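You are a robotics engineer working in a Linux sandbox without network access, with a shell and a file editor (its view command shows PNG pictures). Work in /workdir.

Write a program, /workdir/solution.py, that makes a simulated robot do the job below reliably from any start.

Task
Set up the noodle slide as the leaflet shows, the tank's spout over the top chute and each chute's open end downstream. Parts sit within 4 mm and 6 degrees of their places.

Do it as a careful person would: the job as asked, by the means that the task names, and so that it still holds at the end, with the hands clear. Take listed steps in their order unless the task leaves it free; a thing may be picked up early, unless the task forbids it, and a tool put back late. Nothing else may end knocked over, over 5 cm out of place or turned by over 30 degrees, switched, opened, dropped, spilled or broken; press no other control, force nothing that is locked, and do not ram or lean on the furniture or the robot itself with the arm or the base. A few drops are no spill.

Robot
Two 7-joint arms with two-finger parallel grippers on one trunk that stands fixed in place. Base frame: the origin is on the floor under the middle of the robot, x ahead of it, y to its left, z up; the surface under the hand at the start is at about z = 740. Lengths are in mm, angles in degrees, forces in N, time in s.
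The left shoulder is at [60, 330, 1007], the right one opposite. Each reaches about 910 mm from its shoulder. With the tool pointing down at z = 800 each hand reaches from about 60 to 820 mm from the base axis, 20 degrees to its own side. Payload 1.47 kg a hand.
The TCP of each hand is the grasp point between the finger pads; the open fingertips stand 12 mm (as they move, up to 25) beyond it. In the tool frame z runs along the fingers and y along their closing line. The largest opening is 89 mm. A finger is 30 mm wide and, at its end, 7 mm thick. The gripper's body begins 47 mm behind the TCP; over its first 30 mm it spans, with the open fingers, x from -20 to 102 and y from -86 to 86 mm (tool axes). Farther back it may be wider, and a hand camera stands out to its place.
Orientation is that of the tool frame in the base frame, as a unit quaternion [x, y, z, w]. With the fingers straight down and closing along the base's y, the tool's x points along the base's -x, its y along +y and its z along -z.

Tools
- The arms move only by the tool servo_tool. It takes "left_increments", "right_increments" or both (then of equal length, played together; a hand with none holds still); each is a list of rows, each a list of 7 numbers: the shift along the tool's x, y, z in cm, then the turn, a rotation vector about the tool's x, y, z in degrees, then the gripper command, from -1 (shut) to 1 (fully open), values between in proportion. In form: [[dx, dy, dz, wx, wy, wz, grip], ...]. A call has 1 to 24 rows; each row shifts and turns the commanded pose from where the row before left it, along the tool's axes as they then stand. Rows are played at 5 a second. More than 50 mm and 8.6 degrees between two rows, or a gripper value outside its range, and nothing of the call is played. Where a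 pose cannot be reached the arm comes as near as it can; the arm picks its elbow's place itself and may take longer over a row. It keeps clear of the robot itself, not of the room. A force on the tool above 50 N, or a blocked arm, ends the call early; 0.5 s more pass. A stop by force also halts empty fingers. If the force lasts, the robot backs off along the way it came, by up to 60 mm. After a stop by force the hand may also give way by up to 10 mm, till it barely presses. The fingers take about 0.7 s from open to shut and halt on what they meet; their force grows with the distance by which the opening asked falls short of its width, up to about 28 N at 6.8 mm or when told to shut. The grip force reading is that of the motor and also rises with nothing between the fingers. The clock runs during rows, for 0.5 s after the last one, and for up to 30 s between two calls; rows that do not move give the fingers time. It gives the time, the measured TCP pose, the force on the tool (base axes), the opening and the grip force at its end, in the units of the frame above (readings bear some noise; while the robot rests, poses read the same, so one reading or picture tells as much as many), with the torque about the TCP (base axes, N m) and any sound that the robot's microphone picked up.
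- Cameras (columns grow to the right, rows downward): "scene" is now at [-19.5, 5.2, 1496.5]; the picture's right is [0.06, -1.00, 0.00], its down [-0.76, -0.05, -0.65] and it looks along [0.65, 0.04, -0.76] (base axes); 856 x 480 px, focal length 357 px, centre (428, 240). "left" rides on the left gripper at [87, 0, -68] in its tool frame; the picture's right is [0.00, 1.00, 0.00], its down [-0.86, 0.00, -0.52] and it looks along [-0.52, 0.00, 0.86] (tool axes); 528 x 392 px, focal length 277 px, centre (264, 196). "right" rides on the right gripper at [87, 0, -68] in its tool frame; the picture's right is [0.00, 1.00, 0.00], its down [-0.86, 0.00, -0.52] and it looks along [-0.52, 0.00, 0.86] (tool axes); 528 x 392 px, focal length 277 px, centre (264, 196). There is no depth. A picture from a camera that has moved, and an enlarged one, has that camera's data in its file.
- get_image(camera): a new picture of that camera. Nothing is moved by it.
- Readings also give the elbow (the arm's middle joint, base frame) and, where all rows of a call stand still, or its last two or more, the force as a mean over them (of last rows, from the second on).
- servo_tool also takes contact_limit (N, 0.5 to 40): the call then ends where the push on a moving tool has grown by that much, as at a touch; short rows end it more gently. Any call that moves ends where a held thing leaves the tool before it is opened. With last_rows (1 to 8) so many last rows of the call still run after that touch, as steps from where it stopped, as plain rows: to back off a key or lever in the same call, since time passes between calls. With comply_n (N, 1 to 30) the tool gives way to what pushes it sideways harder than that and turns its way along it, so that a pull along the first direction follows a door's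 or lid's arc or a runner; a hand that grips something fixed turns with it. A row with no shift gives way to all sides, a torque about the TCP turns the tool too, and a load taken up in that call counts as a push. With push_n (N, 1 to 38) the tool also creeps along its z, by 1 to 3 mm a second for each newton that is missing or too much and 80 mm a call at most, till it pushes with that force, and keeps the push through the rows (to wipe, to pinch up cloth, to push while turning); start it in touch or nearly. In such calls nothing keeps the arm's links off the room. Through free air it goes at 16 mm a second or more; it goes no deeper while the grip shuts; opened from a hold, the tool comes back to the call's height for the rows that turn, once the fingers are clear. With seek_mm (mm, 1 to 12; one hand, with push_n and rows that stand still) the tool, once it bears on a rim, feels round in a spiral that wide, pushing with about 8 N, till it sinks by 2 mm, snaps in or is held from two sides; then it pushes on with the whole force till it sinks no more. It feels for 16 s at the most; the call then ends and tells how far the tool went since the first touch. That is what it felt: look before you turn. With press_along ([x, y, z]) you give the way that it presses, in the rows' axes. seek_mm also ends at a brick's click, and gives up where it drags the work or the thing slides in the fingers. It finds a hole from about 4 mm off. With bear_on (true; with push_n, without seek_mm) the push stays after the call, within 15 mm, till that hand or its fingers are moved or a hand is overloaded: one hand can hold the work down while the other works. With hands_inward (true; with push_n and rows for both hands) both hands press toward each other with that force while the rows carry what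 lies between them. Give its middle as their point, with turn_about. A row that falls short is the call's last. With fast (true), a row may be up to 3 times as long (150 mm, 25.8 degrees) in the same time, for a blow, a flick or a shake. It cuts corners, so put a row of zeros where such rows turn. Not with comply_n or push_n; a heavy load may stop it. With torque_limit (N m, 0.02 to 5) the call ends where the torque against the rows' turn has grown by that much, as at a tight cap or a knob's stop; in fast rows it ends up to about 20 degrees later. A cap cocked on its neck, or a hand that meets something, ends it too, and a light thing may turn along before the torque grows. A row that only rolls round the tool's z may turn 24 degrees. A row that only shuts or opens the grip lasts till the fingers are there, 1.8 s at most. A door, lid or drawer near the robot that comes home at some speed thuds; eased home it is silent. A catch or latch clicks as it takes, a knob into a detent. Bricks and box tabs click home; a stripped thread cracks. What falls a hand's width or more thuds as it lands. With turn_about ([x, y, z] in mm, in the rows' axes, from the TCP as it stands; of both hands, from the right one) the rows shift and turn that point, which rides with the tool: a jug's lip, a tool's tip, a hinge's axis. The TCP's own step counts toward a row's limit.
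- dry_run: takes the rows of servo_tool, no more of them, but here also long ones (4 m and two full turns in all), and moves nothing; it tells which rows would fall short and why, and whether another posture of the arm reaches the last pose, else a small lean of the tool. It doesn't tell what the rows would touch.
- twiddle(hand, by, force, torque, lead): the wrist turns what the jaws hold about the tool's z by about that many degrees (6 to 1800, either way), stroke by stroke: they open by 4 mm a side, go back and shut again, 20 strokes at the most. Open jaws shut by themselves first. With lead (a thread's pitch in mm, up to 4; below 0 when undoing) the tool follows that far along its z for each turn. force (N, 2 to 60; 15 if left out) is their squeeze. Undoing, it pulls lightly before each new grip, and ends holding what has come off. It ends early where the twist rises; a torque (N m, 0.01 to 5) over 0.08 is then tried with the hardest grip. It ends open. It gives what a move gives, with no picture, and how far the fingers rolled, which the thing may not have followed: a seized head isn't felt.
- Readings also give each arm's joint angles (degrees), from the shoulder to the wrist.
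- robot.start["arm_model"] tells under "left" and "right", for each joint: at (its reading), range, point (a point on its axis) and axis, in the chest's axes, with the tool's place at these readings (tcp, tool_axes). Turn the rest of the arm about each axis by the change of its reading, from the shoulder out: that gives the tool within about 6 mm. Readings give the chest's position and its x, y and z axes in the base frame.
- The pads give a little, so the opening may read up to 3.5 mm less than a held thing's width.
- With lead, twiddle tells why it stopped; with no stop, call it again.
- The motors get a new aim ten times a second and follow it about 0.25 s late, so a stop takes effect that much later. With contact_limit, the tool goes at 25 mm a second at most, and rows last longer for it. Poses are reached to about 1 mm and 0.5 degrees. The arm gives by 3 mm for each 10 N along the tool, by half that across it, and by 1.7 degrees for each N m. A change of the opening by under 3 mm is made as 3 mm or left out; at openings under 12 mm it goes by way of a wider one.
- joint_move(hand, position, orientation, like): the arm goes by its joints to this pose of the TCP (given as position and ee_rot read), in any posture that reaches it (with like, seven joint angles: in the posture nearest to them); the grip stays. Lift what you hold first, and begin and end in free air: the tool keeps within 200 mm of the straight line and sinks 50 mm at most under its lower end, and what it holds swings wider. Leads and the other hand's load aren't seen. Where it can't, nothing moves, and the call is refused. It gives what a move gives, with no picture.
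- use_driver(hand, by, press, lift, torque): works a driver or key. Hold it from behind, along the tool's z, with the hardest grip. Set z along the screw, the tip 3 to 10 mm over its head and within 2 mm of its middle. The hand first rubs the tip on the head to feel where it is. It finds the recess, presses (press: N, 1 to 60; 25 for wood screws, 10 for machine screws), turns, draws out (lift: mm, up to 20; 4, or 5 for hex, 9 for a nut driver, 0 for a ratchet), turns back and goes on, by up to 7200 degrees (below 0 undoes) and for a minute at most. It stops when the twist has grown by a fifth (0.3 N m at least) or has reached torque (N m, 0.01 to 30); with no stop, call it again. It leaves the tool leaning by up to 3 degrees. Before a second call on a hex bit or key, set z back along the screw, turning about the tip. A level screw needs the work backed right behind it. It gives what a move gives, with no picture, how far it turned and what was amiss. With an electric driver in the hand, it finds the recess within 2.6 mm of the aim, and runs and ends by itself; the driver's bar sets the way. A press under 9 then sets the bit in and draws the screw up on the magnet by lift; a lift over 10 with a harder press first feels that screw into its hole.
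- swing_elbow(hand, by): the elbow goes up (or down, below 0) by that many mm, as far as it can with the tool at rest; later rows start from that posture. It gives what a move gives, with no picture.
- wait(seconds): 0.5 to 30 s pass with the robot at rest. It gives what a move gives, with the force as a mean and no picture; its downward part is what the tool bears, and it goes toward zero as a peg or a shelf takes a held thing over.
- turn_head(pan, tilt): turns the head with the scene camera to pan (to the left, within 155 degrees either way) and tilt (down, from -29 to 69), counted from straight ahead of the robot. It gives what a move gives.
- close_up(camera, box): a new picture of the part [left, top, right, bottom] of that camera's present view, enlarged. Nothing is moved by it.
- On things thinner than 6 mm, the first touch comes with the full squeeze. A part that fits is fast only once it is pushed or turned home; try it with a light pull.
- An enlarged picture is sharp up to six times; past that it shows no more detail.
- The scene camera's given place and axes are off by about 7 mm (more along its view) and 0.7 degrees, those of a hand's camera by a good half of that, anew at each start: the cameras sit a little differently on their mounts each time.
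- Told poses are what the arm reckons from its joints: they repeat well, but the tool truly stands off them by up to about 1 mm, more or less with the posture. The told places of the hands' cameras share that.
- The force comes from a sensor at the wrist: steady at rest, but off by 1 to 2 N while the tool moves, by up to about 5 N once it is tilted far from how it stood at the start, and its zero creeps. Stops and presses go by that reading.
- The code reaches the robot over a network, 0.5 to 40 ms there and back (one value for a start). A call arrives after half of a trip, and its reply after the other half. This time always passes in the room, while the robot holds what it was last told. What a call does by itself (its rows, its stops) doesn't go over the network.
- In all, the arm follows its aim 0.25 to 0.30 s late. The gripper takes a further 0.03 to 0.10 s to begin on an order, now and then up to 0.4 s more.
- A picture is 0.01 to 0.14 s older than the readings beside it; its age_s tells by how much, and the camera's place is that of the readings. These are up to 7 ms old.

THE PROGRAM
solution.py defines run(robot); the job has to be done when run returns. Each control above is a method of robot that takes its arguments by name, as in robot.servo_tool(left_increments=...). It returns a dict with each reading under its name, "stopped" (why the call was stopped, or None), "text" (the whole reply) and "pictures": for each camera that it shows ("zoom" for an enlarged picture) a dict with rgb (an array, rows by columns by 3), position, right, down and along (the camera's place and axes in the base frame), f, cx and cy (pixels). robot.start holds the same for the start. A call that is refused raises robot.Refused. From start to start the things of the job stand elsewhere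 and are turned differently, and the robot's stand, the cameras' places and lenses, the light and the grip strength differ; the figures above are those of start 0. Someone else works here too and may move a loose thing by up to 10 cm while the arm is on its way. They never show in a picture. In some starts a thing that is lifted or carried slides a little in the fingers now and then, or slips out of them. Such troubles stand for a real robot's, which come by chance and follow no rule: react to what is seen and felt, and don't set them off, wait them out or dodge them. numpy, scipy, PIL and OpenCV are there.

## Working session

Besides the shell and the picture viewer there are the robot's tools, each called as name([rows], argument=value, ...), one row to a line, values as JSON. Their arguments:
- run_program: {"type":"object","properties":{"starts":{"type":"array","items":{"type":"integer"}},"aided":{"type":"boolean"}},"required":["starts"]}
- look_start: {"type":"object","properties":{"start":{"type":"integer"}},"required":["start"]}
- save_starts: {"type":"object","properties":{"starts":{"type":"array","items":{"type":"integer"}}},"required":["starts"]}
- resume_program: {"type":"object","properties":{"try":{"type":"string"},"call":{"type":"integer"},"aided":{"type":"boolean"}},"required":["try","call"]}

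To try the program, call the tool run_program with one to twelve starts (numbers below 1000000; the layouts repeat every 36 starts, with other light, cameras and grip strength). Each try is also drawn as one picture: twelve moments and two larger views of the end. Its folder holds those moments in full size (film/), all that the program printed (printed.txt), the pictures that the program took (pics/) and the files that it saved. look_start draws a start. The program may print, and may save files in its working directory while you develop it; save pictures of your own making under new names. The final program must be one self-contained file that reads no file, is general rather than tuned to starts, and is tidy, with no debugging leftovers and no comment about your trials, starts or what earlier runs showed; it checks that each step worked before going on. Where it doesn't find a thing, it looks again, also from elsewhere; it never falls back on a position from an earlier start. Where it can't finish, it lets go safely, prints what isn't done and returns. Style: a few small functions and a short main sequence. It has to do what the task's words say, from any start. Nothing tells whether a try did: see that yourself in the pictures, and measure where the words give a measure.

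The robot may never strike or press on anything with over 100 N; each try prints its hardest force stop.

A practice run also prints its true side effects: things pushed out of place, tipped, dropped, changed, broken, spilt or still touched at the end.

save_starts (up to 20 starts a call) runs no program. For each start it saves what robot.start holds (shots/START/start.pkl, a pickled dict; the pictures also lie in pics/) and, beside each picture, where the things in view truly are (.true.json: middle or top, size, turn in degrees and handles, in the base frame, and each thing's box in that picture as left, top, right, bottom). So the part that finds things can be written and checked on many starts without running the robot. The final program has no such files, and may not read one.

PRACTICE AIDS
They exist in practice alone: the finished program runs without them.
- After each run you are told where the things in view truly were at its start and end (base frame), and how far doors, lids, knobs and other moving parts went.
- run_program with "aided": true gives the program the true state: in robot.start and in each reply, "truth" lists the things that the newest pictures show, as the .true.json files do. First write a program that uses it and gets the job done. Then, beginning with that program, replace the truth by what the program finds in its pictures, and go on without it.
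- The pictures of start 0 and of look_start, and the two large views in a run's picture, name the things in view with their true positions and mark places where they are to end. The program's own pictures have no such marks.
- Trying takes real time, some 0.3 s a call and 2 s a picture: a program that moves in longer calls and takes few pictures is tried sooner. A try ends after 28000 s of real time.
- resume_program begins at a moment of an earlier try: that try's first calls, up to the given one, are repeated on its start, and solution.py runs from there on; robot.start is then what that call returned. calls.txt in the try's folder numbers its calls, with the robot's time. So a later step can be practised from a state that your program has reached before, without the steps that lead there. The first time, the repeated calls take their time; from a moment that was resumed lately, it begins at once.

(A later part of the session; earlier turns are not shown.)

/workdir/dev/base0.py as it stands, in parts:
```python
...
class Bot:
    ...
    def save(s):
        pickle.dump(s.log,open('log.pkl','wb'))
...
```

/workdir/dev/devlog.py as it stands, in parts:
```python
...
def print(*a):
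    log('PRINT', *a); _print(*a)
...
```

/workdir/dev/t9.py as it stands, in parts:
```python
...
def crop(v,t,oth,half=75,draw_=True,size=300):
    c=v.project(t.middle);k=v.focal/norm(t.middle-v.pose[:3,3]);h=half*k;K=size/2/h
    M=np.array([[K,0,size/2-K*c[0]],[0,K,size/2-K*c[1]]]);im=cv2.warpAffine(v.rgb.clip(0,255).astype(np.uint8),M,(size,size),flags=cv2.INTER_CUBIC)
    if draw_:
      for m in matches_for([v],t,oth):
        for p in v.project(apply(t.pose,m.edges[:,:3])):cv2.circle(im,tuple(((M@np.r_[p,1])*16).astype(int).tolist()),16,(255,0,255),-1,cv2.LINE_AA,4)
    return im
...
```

```bash
cd /workdir && sed -n 140,620p solution.py
```

```text
        side = np.where(self.round, through_circle(self.half[..., 0] - 0.7),
                        [ends[0, ..., :2].max(2), ends[1, ..., :2].min(2)])
        enter = np.maximum(np.maximum(side[0], ends[0, ..., 2]), 0)
        leave = np.minimum(np.minimum(side[1], ends[1, ..., 2]), norm(np.asarray(points) - eye, axis=1))
        bore = through_circle(self.half[..., 1] * self.round)
        hollow = np.maximum(np.minimum(leave, bore[1]) - np.maximum(enter, bore[0]), 0)
        return (leave - enter - hollow > 1.5).any(0)


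# ---------------------------------------------------------------- what the things look like

# A colour's ranges of log(red / green), log(blue / green) and brightness.
COLOURS = {
    "green": ((-0.7, -0.15), (-1.5, -0.4), (15, 140)),
    "white": ((-0.08, 0.1), (-0.24, 0.06), (135, 255)),
    "birch": ((0.0, 0.16), (-0.3, -0.08), (120, 255)),
    "wood": ((0.06, 0.32), (-0.42, -0.1), (90, 245)),
    "yellow": ((0.02, 0.26), (-1.4, -0.42), (55, 230)),
    "red": ((0.6, 2.5), (-1.0, 0.1), (20, 170)),
    "blue": ((-1.5, 0.22), (0.17, 1.8), (3, 110)),
    "dark": ((-0.3, 0.6), (-1.1, 0.1), (0, 34)),
}
# Mixes of red, green and blue that are higher on the inner side of an edge.
BRIGHT, CREAM = np.array([0.33, 0.33, 0.33]), np.array([0.2, 0.1, 0.7])
GREEN, RED, YELLOW = np.array([-0.8, 1.4, -0.6]), np.array([1.0, -1.0, 0]), np.array([0.3, 0.7, -1.0])
STRAW, WARM, ROSY = np.array([0.2, 1.0, -0.7]), np.array([1.0, 0, -0.7]), np.array([1.2, -0.9, 0])


def circle(radius, z, mix, inward=(-1, 0), at=(0, 0), n=24):
    """Edge rows (point, tangent, way to the inner side, mix); inward is (radial, axial)."""
    angle = (np.arange(n) + 0.5) * 2 * np.pi / n
    out, up = np.c_[np.cos(angle), np.sin(angle), np.zeros(n)], np.eye(3)[2]
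    return np.c_[(*at, z) + radius * out, np.cross(up, out), inward[0] * out + inward[1] * up, np.tile(mix, (n, 1))]


def line(start, end, inward, mix, n=12):
    along = np.subtract(end, start, dtype=float)
    points = start + along * (np.arange(n)[:, None] + 0.5) / n
    return np.c_[points, np.tile([*along / norm(along), *inward, *mix], (n, 1))]


def rectangle(length, width, z, mix, n=12):
    a, b = length / 2, width / 2
    return [edge for s in (-1, 1) for edge in (line((-a, s * b, z), (a, s * b, z), (0, -s, 0), mix, n),
                                               line((s * a, -b, z), (s * a, b, z), (-s, 0, 0), mix, n))]


def spots(colour, points, normals=(0, 0, 1)):
    """Spot rows (point, normal, colour's number)."""
    points = np.array(points, float)
    return np.c_[points, np.broadcast_to(normals, points.shape), np.full(len(points), list(COLOURS).index(colour))]


def ring(colour, radius, z, at=(0, 0), n=8):
    return spots(colour, circle(radius, z, BRIGHT, at=at, n=n)[:, :3])


def belt(colour, radius, heights, n=10):
    rows = np.vstack([circle(radius, z, BRIGHT, n=n) for z in heights])
    return spots(colour, rows[:, :3], -rows[:, 6:9])


def moved(rows, pose, vectors):
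    """Rows whose point and following vectors are carried by a pose."""
    rows = np.vstack(rows)
    rows[:, :3] = apply(pose, rows[:, :3])
    for i in range(3, 3 + 3 * vectors, 3):
        rows[:, i:i + 3] = rows[:, i:i + 3] @ pose[:3, :3].T
    return rows


@dataclass(eq=False)
class Kind:
    """A thing's model; its origin is the middle of its foot."""
    name: str
    solids: list
    spots: list
    edges: list  # the plain ones, by which it is looked for
    fine_edges: list = field(default_factory=list)
    rods: list = field(default_factory=list)  # round rods: the radius, and edge rows along the middle
    period: float = 0  # the turn after which it looks the same; 0 if round
    rounded: bool = False  # its edges show only against what lies behind them
    grazing: float = 0.12  # the sine of the flattest angle at which an edge shows
    upright: "Kind" = None  # if it is a model of a part seen from below, that part's own

    def __post_init__(self):
        self.spots, self.edges = np.vstack(self.spots), np.vstack(self.edges)
        self.skin = np.vstack([solid.skin() for solid in self.solids])
        self.height = self.skin[:, 2].max()
        self.radius = norm(self.skin[:, :2], axis=1).max()

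    @cached_property
    def room(self):
        return Room([Thing(self, np.eye(4))])

    def outline(self, eye, fine=True):
        """The edges that this eye sees at a fair angle, with both sides of each rod."""
        edges = [self.edges, *self.fine_edges * fine]
        for (radius, rows), side in product(self.rods, (-1, 1)):
            if fine or radius > 4:
                middle, along = rows[:, :3], rows[:, 3:6]
                across = np.cross(along, eye - middle)
                near = np.minimum(radius / (norm(across, axis=1, keepdims=True) + 1e-9), 1)
                out = np.cross(unit(across), along) * near + side * unit(across) * np.sqrt(1 - near ** 2)
                edges.append(np.c_[middle + radius * out, along, -out, rows[:, 9:]])
        edges = np.vstack(edges)
        sight = unit(edges[:, :3] - eye)
        fair = abs((np.cross(edges[:, 3:6], edges[:, 6:9]) * sight).sum(1)) > self.grazing
        if self.upright:
            fair &= self.room.distance(edges[:, :3], table=False) < 5
        return edges[fair & ((sight * edges[:, 6:9]).sum(1) < 0) if self.rounded else fair]


def rod(radius, start, end, mix, n=12):
    return radius, line(start, end, (0, 0, 0), mix, n)


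PEG = 10.0


def post_kind(name, length, band):
    marks = [ring("white", 8, length), belt("white", 5, [length + 3], 6), belt(band, 12, [length - 12], 24),
             belt("green", 12, np.r_[length - 4.5, length - 20, np.linspace(30, length - 32, 4)])]
    fine = [circle(12, z, GREEN, (0, way), n=n)
            for z, way, n in ((0.5, 1, 36), (length - 15.4, -1, 24), (length - 8, 1, 24))]
    rods = [rod(12, (0, 0, 0), (0, 0, length - 18), GREEN, 8 + length // 12),
            (0.9, circle(12, length / 2 + 0.4, CREAM))]
    return Kind(name, [tube(12, 0, length), tube(5, length, length + PEG)], marks,
                [circle(12, length, CREAM)], fine, rods)


RIM = frame((0, 0, 44.6), pitch=4)  # of a chute's trough; it falls toward the open end, +x


def chute_kind(name, length, foot):
    end = length / 2
    arc = moved([circle(22, 0, CREAM, n=24)], frame((end, 0, 0), pitch=90), 2)
    edges = [line((-end + 2, -16, 0), (-end + 2, 16, 0), (1, 0, 0), BRIGHT, 8),
             line((-end + 6.2, -15, 0), (-end + 6.2, 15, 0), (-1, 0, 0), BRIGHT, 8)]
    for s in (-1, 1):
        edges += [line((-end, s * 22, 0), (end, s * 22, 0), (0, -s, 0), CREAM, 24),
                  line((end, s * 19, 0), (end, s * 21, 0), (-1, 0, 0), CREAM, 2),
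                  line((-end, s * 19, 0), (-end, s * 21, 0), (1, 0, 0), CREAM, 2)]
    inner = [line((-end + 10, s * 18, 0), (end, s * 18, 0), (0, s, 0), BRIGHT, 12) for s in (-1, 1)]
    soles = [line((x - 10, y, 0), (x + 10, y, 0), (0, 0, 1), RED, 8) for x in (-foot, foot) for y in (-18, 18)]
    soles += [line((x + dx, -16, 0), (x + dx, 16, 0), (0, 0, 1), RED, 5) for x in (-foot, foot) for dx in (-12, 12)]
    marks = [spots("white", list(product(np.linspace(-end + 4, end - 22, 7), (-19.5, 19.5), [0])))]
    solids = [box(length, 44, -12, 0, base=RIM), box(length, 30, -21, -12, base=RIM)]
    return Kind(name, solids + [box(24, 36, 0, 25, x) for x in (-foot, foot)], [moved(marks, RIM, 1)],
                [moved(edges, RIM, 2)], [moved([*inner, arc[arc[:, 2] < -6]], RIM, 2), *soles], period=360)


def toppled_kind(name, length, foot, upright):
    """A chute that lies on its side or its rim, and shows its green back and its feet."""
    end, back = length / 2, moved([circle(22, 0, GREEN, (0, 1))], frame(pitch=90), 2)
    back = back[back[:, 2] < 0]
    edges = [moved([back], frame(yaw=yaw) @ frame((-end, 0, 0)), 2) for yaw in (0, 180)]
    edges += [line((-end, y, 0), (end, y, 0), (0, 0, -1), GREEN, 16) for y in (-22, 22)]
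    marks = [spots("green", back[::2, :3] + (x, 0, 0), unit(back[::2, :3])) for x in np.linspace(15 - end, end - 15, 6)]
    edges = [moved(edges, RIM, 2)]
    for x, a, b in product((-foot, foot), (-1, 1), (-1, 1)):
        corner = (x + 12 * a, 18 * b, 0)
        edges += [line(corner, (*corner[:2], 18), (-0.7 * a, -0.7 * b, 0), ROSY, 5),
                  line(corner, (x, 18 * b, 0), (0, -0.7 * b, 0.7), ROSY, 3),
                  line(corner, (x + 12 * a, 0, 0), (-0.7 * a, 0, 0.7), ROSY, 4)]
    solids = [box(length, 44 * np.cos(a), -22 * np.sin(a), 0, base=RIM) for a in np.radians((15, 35, 55, 75))]
    axis = moved([line((-end, 0, 0), (end, 0, 0), (0, 0, 0), GREEN, 16)], RIM, 2)
    return Kind(name, solids + upright.solids[2:], [moved(marks, RIM, 1)], edges, rods=[(22, axis)],
                period=360, grazing=0.55, upright=upright)


def tank_kind():
    """The spout is toward +x."""
    spout = Solid(frame((42, 0, 26.1), pitch=96), (4.5, 0, 18), True)
    marks = [ring("white", 24, 70), belt("green", 26, (8, 35, 60)),
             spots("yellow", [(x, 0, 34 - x / 10) for x in range(34, 60, 3)])]
    return Kind("tank", [tube(26, 0, 70), spout], marks, [circle(26, 70, CREAM)],
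                [circle(26, 0, GREEN, (0, 1)), circle(22, 70, CREAM, (1, 0))],
                [rod(26, (0, 0, 0), (0, 0, 70), GREEN, 10), rod(4.5, (34, 0, 27), (60, 0, 24.2), YELLOW)], 360)


HOLES = [("black", -150, 62), ("red", -60, 62), ("red", 80, 62), ("yellow", 135, 53), ("yellow", 135, -17),
         ("white", 110, -62), ("white", -30, -62)]
BOARD_TOP, RACK_FLOOR = 24.0, 6.0
PAIL_RING, CUP_RINGS = (-118, -48), [(-18, 2), (56, 2)]


def board_kind():
    mixes = {"black": -BRIGHT, "red": RED, "yellow": YELLOW, "white": CREAM}
    marks = [spots("wood", list(product(np.linspace(-178, 178, 5), (-102, 98), [BOARD_TOP])))]
    marks += [ring(c.replace("black", "dark"), 15, BOARD_TOP, at, 4) for c, *at in HOLES]
    rings = [circle(17.5, BOARD_TOP, mixes[c], at=at) for c, *at in HOLES]
    rings += [circle(12.6, BOARD_TOP, BRIGHT, (1, 0), at) for c, *at in HOLES if c in ("yellow", "white")]
    rods = [(2.55, circle(r, BOARD_TOP + 1.8, -BRIGHT, at=at, n=int(r)))
            for r, at in [(51.1, PAIL_RING), *product([26.4], CUP_RINGS)]]
    return Kind("board", [box(380, 220, 0, BOARD_TOP)], marks,
                rectangle(380, 220, BOARD_TOP, BRIGHT, 30), rings, rods, 360)


def leaflet_kind():
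    """It leans back, toward +x, on its stand."""
    sheet = frame((76, 0, 134), pitch=-60)
    margin = [(x, y, 0) for x, y in product(np.linspace(-146, 146, 5), np.linspace(-206, 206, 6))
              if abs(x) > 140 or abs(y) > 200]
    return Kind("leaflet", [box(304, 422, -15, 0, base=sheet), box(110, 422, 0, 60, 110)],
                [moved([spots("white", margin)], sheet, 1)],
                [moved(rectangle(304, 422, 0, CREAM, 20), sheet, 2)], period=360)


BOARD, LEAFLET, TANK = board_kind(), leaflet_kind(), tank_kind()
RACK = Kind("rack", [box(200, 100, 0, 28)],
            [spots("birch", list(product(np.linspace(-94, 94, 5), (-45, 0, 45), [28])))],
            rectangle(200, 100, 28, CREAM), rectangle(200, 100, 0, CREAM), period=180)
TIN = Kind("tin", [tube(58, 0, 140)], [ring("wood", 45, 140), belt("blue", 58, (20, 100))],
           [circle(58, 140, BRIGHT, n=36)])
PAIL = Kind("pail", [tube(50, 0, 45, 44.7), tube(45, 0, 5)], [ring("white", 47.4, 45, n=16)],
            [circle(50, 45, CREAM, n=36), circle(44.7, 45, CREAM, (1, 0), n=36)])
STRAINER = Kind("strainer", [tube(55, 26, 38, 38), tube(42, 8, 26, 36), tube(30, 0, 8)], [ring("yellow", 47, 40, n=16)],
                [circle(55, 38, STRAW, n=48), circle(39.5, 40, STRAW, (1, 0), n=24)],
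                [circle(55, 27.5, STRAW, (0, 1), n=48)], rounded=True)
CUP = Kind("cup", [tube(27.5, 25, 50, 25), tube(24.5, 0, 25)], [ring("blue", 26.5, 50), belt("blue", 26, (22, 38))],
           [circle(25.2, 50, WARM, n=36)])
LID = Kind("lid", [tube(27, 7, 12), tube(21, 0, 7), tube(8, 12, 28)],
           [ring("wood", 22, 12, n=12), belt("dark", 8, [18])],
           [circle(26.8, 11.8, ROSY, n=36), circle(26.8, 7.3, ROSY, (0, 1), n=36)],
           [circle(8, 12, -BRIGHT, (0, 1), n=16)], rounded=True)
POSTS = {"white": post_kind("short post", 78, "white"), "yellow": post_kind("medium post", 122, "yellow"),
         "red": post_kind("long post", 166, "red"), "black": post_kind("longest post", 208, "dark")}
CHUTES = LONG_CHUTE, SHORT_CHUTE = chute_kind("long chute", 250, 70), chute_kind("short chute", 160, 35)
TOPPLED_CHUTES = [toppled_kind("toppled long chute", 250, 70, LONG_CHUTE),
                  toppled_kind("toppled short chute", 160, 35, SHORT_CHUTE)]
TOPPLED_LID = Kind("toppled lid", LID.solids, [moved([ring("wood", 15, 0, n=12)], frame(roll=180), 1)],
                   [circle(26.8, 7.3, ROSY, n=36), circle(26.8, 11.8, ROSY, (0, -1), n=36)],
                   [circle(20.8, 0.2, BRIGHT)], period=360, rounded=True, upright=LID)
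TOPPLED = [*TOPPLED_CHUTES, TOPPLED_LID]


@dataclass(eq=False)
class Thing:
    kind: Kind
    pose: np.ndarray
    support: float = 0.0  # the share of its edges in sight that were found
    in_sight: int = 0  # how many of its edges were in sight
    colours: list = field(default_factory=list)
    shift: np.ndarray = None  # from where the first picture's camera was thought to be to where it was

    @property
    def middle(self):
        return apply(self.pose, (0, 0, self.kind.height / 2))

    @property
    def likeness(self):
        """From 0 to 1; how well what was in sight fits."""
        return self.support * (0.6 + 0.4 * min(np.mean(self.colours or [1]) / 0.6, 1))

    def beats(self, other, margin):
        """Whether this fit is the better one, and not only because less of it is in sight."""
        return self.likeness > other.likeness + margin and self.support * self.in_sight > other.support * other.in_sight

    @property
    def certainty(self):
        """From 0 to 1; high only if the edges and all colours were seen."""
        unseen = len(set(self.kind.spots[:, 6])) - len(self.colours)
        colours = np.minimum(np.array(self.colours) / 0.7, 1)
        return self.support * min(self.in_sight / 24, 1) * colours.prod() * 0.4 ** unseen


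# ---------------------------------------------------------------- pictures

class View:
    """One picture, its camera's pose and the spheres of the robot that may stand in its way."""

    def __init__(self, picture, camera, balls=np.zeros((0, 4))):
        self.camera, self.balls = camera, balls
        self.focal, self.centre = picture["f"], np.array([picture["cx"], picture["cy"]]) - 0.5
        self.told = frame(picture["position"])
        self.told[:3, :3] = Rotation.from_matrix(np.c_[picture["right"], picture["down"], picture["along"]]).as_matrix()
        rgb = picture["rgb"].astype(np.float32)
        self.rgb = cv2.GaussianBlur(rgb * camera.gains ** (1 - (rgb / 255) ** 2), (0, 0), 0.8)
        self.shift = np.eye(4)
        self.size = np.array(self.rgb.shape[1::-1])
        self.light = 1.0  # less where the hand shades the thing of interest

    @cached_property
    def likeness(self):
        return colour_likeness(self.rgb, self.light)

    @property
    def pose(self):
        return self.shift @ self.told @ self.camera.error

    def project(self, points, pose=None):
        pose = self.pose if pose is None else pose
        local = (points - pose[:3, 3].astype(points.dtype)) @ pose[:3, :3].astype(points.dtype)
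        return local[..., :2] * (self.focal / np.maximum(local[..., 2:], 1)) + self.centre.astype(points.dtype)

    def pixels(self, points):
        """The row and column of each point, and whether it lies in the picture."""
        uv = self.project(points)
        inside = (uv[..., 0] > 3) & (uv[..., 1] > 3) & (uv[..., 0] < self.size[0] - 4) & (uv[..., 1] < self.size[1] - 4)
        uv = ((uv + 0.5) * inside[..., None]).astype(np.int32)
        return uv[..., 1], uv[..., 0], inside

    def without(self, things):
        """The same picture with the colours of these things dimmed, so that they are not found again."""
        view, mask = copy(self), np.ones(self.rgb.shape[:2], np.float32)
        for thing in things:
            outline = np.clip(self.project(apply(thing.pose, thing.kind.skin)), -3000, 3000)
            cv2.fillConvexPoly(mask, cv2.convexHull(np.int32(outline + 0.5)), 0.2)
        view.likeness = self.likeness * mask
        return view

    def shows(self, points, room):
        """Which points lie in the picture with neither a thing nor the robot before them."""
        eye, shown = self.pose[:3, 3], self.pixels(points)[2]
        if shown.any():
            points, balls = points[shown], self.balls[norm(self.balls[:, :3] - eye, axis=1) > self.balls[:, 3] + 15]
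            to_ball = balls[:, None, :3] - points
            along = (to_ball * unit(eye - points)).sum(2)
            behind_robot = ((along > 0) & ((to_ball ** 2).sum(2) - along ** 2 < balls[:, 3:] ** 2)).any(0)
            shown[shown] = ~behind_robot & ~room.hides(points, eye)
        return shown


@dataclass(eq=False)
class Camera:
    name: str
    slack: tuple  # how far one of its pictures may be shifted and turned from where it is told to be
    gains: np.ndarray = field(default_factory=lambda: np.ones(3, np.float32))
    error: np.ndarray = field(default_factory=lambda: np.eye(4))

    def balance(self, picture):
        """Sets the colour gains so that the table is grey."""
        view = View(picture, self)
        table = np.array(list(product(range(350, 900, 10), range(-600, 700, 10), [TABLE])))
        rows, columns, inside = view.pixels(table)
        colours = view.rgb[rows[inside], columns[inside]] + 1
        grey = colours[(colours.max(1) < 1.5 * colours.min(1)) & (colours.mean(1) > 25) & (colours.mean(1) < 140)]
        if len(grey) > 100:
            self.gains = self.gains / np.median(grey / grey.mean(1, keepdims=True), axis=0)


def colour_likeness(rgb, light):
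    """For each of the COLOURS, how well each pixel fits it, from 0 to 1."""
    logs = np.log(rgb + 4)
    features = logs[..., 0] - logs[..., 1], logs[..., 2] - logs[..., 1], np.log(rgb.mean(2) + 4)
    maps = []
    for red, blue, (dimmest, brightest) in COLOURS.values():
        ranges = red, blue, np.log([dimmest * light + 4, brightest + 4]).tolist()
        miss = sum(np.maximum(np.maximum(low - f, f - high), 0) / slack
                   for f, (low, high), slack in zip(features, ranges, (0.12, 0.2, 0.5)))
        maps.append(np.maximum(1 - miss, 0))
    return np.array(maps)


# ---------------------------------------------------------------- finding things

def grid(half_x, half_y, step, at=(0, 0, 0)):
    xs, ys = (np.arange(-(half // step), half // step + 1) * step for half in (half_x, half_y))
    return np.array(list(product(xs, ys, [0])), np.float32) + np.float32(at)


def thinned(rows, count):
    return rows[np.linspace(0, len(rows) - 1, min(count, len(rows))).astype(int)].astype(np.float32)


def colour_score(view, marks, shifts):
    """For each shift of the spots, the share of those facing the camera that have their colour."""
    rows, columns, inside = view.pixels(marks[:, :3] + shifts[:, None])
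    seen = inside & (unit(view.pose[:3, 3] - shifts) @ marks[:, 3:6].T > 0.2)
    hits = view.likeness[marks[:, 6].astype(int), rows, columns] * seen
    return hits.sum(1) / np.maximum(seen.sum(1), max(len(marks) / 10, 3))


def edge_score(view, edges, shifts, gap):
    """For each shift of the edges, how much their two sides differ as they should."""
    (r0, c0, seen), (r1, c1, also) = (view.pixels(edges[:, :3] + s * edges[:, 6:9] + shifts[:, None])
                                      for s in (gap, -gap))
    step = ((view.rgb[r0, c0] - view.rgb[r1, c1]) * edges[:, 9:]).sum(2)
    seen &= also
    return (np.clip(step / 30, -0.5, 1) * seen).sum(1) / np.maximum(seen.sum(1), len(edges) * 0.6 + 0.1)


def rough_scores(view, kind, turn, shifts, gap, spot_count=40):
    """For each shift of the turned thing, how well its colours and, if those fit, its edges do."""
    eye = apply(inv(turn), view.pose[:3, 3] - shifts.mean(0))
    edges = kind.outline(eye, fine=False)
    edges = thinned(moved([edges[~kind.room.hides(edges[:, :3], eye)]], turn, 2), 24 if gap > 4 else 70)
    scores = colour_score(view, thinned(moved([kind.spots], turn, 1), spot_count), shifts) / 2
    scores[scores > 0.22] += edge_score(view, edges, shifts[scores > 0.22], gap)
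    return scores


def guesses(view, kind, turns, shifts, count, known=(), gap=5):
    """The poses, each one of the turns at one of the shifts, that fit the picture best; no two alike."""
    span = 1 + int(min(2 * kind.radius, 60) * view.focal / (view.pose[2, 3] - TABLE))
    coloured = cv2.dilate(view.likeness[np.bincount(kind.spots[:, 6].astype(int)).argmax()], np.ones((span, span)))
    rows, columns, inside = view.pixels(shifts + np.float32(Thing(kind, turns[0]).middle))
    shifts, found = shifts[inside & (coloured[rows, columns] > 0.5)], [np.zeros((0, 5))]
    for number, turn in enumerate(turns if len(shifts) else []):
        scores = rough_scores(view, kind, turn, shifts, gap, 12 if len(shifts) * len(turns) > 50000 else 40)
        found.append(np.c_[scores, shifts, np.full(len(shifts), number)][scores > 0.55])
    found, ways, room, chosen = np.vstack(found), np.array([turn[:3, :3] for turn in turns]), Room(known), []
    while len(found) and len(chosen) < count:
        best = found[found[:, 0].argmax()]
        pose = frame(best[1:4]) @ turns[int(best[4])]
        if view.shows(apply(pose, kind.edges[:, :3]), room).mean() > 0.4:
            chosen.append(pose)
        turned = abs(ways - pose[:3, :3]).max((1, 2))[found[:, 4].astype(int)] > 0.7
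        found = found[turned | (norm(found[:, 1:4] - best[1:4], axis=1) > max(20, kind.radius / 3))]
    return chosen


@dataclass
class Match:
    """The edges of a thing that one picture shows, and where it shows them."""
    view: View
    thing: Thing
    edges: np.ndarray
    found: np.ndarray = None
    at: np.ndarray = None
    normals: np.ndarray = None
    scale: np.ndarray = None
    fits: np.ndarray = None

    def search(self, pose, camera_pose, reach):
        """Looks across each edge, as far as reach (mm), for the steepest step of its colour mix."""
        view, points = self.view, apply(pose, self.edges[:, :3])
        uv = view.project(points, camera_pose)
        along, inward = (view.project(points + self.edges[:, i:i + 3] @ pose[:3, :3].T, camera_pose) - uv
                         for i in (3, 6))
        normals = unit(along[:, ::-1] * (-1, 1))
        self.normals = normals * np.sign((normals * inward).sum(1, keepdims=True))
        self.scale = view.focal / norm(points - camera_pose[:3, 3], axis=1)
        span = max(reach * np.median(self.scale), 2)
        offsets = np.arange(-span - 1.5, span + 1.6, 0.5)
        tracks = [np.float32((uv + aside * along)[:, None] + offsets[:, None] * self.normals[:, None])
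                  for aside in (-1.2, 0, 1.2)]
        colours = np.mean([cv2.remap(view.rgb, track, None, cv2.INTER_LINEAR, borderMode=cv2.BORDER_REPLICATE)
                           for track in tracks], axis=0)
        profile = (colours * self.edges[:, None, 9:]).sum(2)
        slope = profile[:, 4:] - profile[:, :-4]
        before, here, after = slope[:, :-2], slope[:, 1:-1], slope[:, 2:]
        peaks = np.sqrt(np.maximum(here, 0)) * (here >= before) * (here > after) * np.exp(-(offsets[3:-3] / span) ** 2)
        k = np.arange(len(uv)), peaks.argmax(1)
        fine = 0.25 * (before[k] - after[k]) / np.minimum(before[k] - 2 * here[k] + after[k], -1e-6)
        self.found = (peaks[k] > 0) & (here[k] > 3 + colours.mean((1, 2)) / 40)
        self.at = uv + (offsets[3:-3][k[1]] + np.clip(fine, -0.5, 0.5))[:, None] * self.normals

    def misses(self, pose, camera_pose, glare):
        """In pixels; bright parts look larger than they are by the glare."""
        off = self.view.project(apply(pose, self.edges[:, :3]), camera_pose) - self.at
        return (off * self.normals).sum(1) - glare * np.sign(self.edges[:, 9:].sum(1).round(1))


def matches_for(views, thing, others):
    room, matches = Room([thing, *others]), []
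    for view in views:
        edges = thing.kind.outline(apply(inv(thing.pose), view.pose[:3, 3]))
        edges = edges[view.shows(apply(thing.pose, edges[:, :3]), room)]
        if len(edges) >= 6:
            matches.append(Match(view, thing, edges))
    return matches


def solve(matches, place, freedom, reaches):
    """Fits numbers x, each free by about its freedom; place(x, match) gives the thing's and the camera's pose."""
    freedom = np.r_[freedom, 0.4]
    x, free = np.zeros(len(freedom)), np.flatnonzero(freedom)

    def misses(y):
        return np.concatenate([m.misses(*place(y, m), y[-1]) for m in matches])

    for reach in reaches:
        for match in matches:
            match.search(*place(x, match), reach)
        found, scale = (np.concatenate([getattr(m, name) for m in matches]) for name in ("found", "scale"))
        miss = misses(x)
        slopes = np.array([(misses(x + 0.01 * np.eye(len(x))[i]) - miss) / 0.01 for i in free]).T
        noise, step = np.hypot(0.6, 0.2 * scale), np.zeros(len(free))
        for _ in range(4):
```

```bash
cd /workdir && python3 - <<'E'
from PIL import Image, ImageDraw
import glob,numpy as np,cv2
ims=[]
for s in [103,104,131,134,109,112,115,118,121,124,127,128]:
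    f=sorted(glob.glob(f'runs/034_start{s}/film/*.png'))[-1]
    im=Image.open(f).convert('RGB'); a=np.array(im).astype(float)
    # locate board by orange/green
    print(s,im.size)
    ims.append((s,im))
W,H=ims[0][1].size
out=Image.new('RGB',(4*400,3*330))
for i,(s,im) in enumerate(ims):
    a=np.array(im).astype(float)+4
    m=(a[...,1]/a[...,0]>1.2)&(a[...,1]/a[...,2]>1.7)&(a[...,1]>40)
    m[:, :int(W*.22)]=0; m[:, int(W*.8):]=0
    ys,xs=np.nonzero(m); cx,cy=np.median(xs),np.median(ys)
    w=W*0.17;h=w*330/400
    c=im.crop((int(cx-w),int(cy-h*0.85),int(cx+w),int(cy+h*1.15))).resize((400,330),Image.LANCZOS)
    ImageDraw.Draw(c).text((5,5),str(s),fill=(255,0,255))
    out.paste(c,(i%4*400,i//4*330))
out.save('pics/ends034.png')
E
```

```text
103 (640, 400)
104 (640, 400)
131 (640, 400)
134 (640, 400)
109 (640, 400)
112 (640, 400)
115 (640, 400)
118 (640, 400)
121 (640, 400)
124 (640, 400)
127 (640, 400)
128 (640, 400)
```

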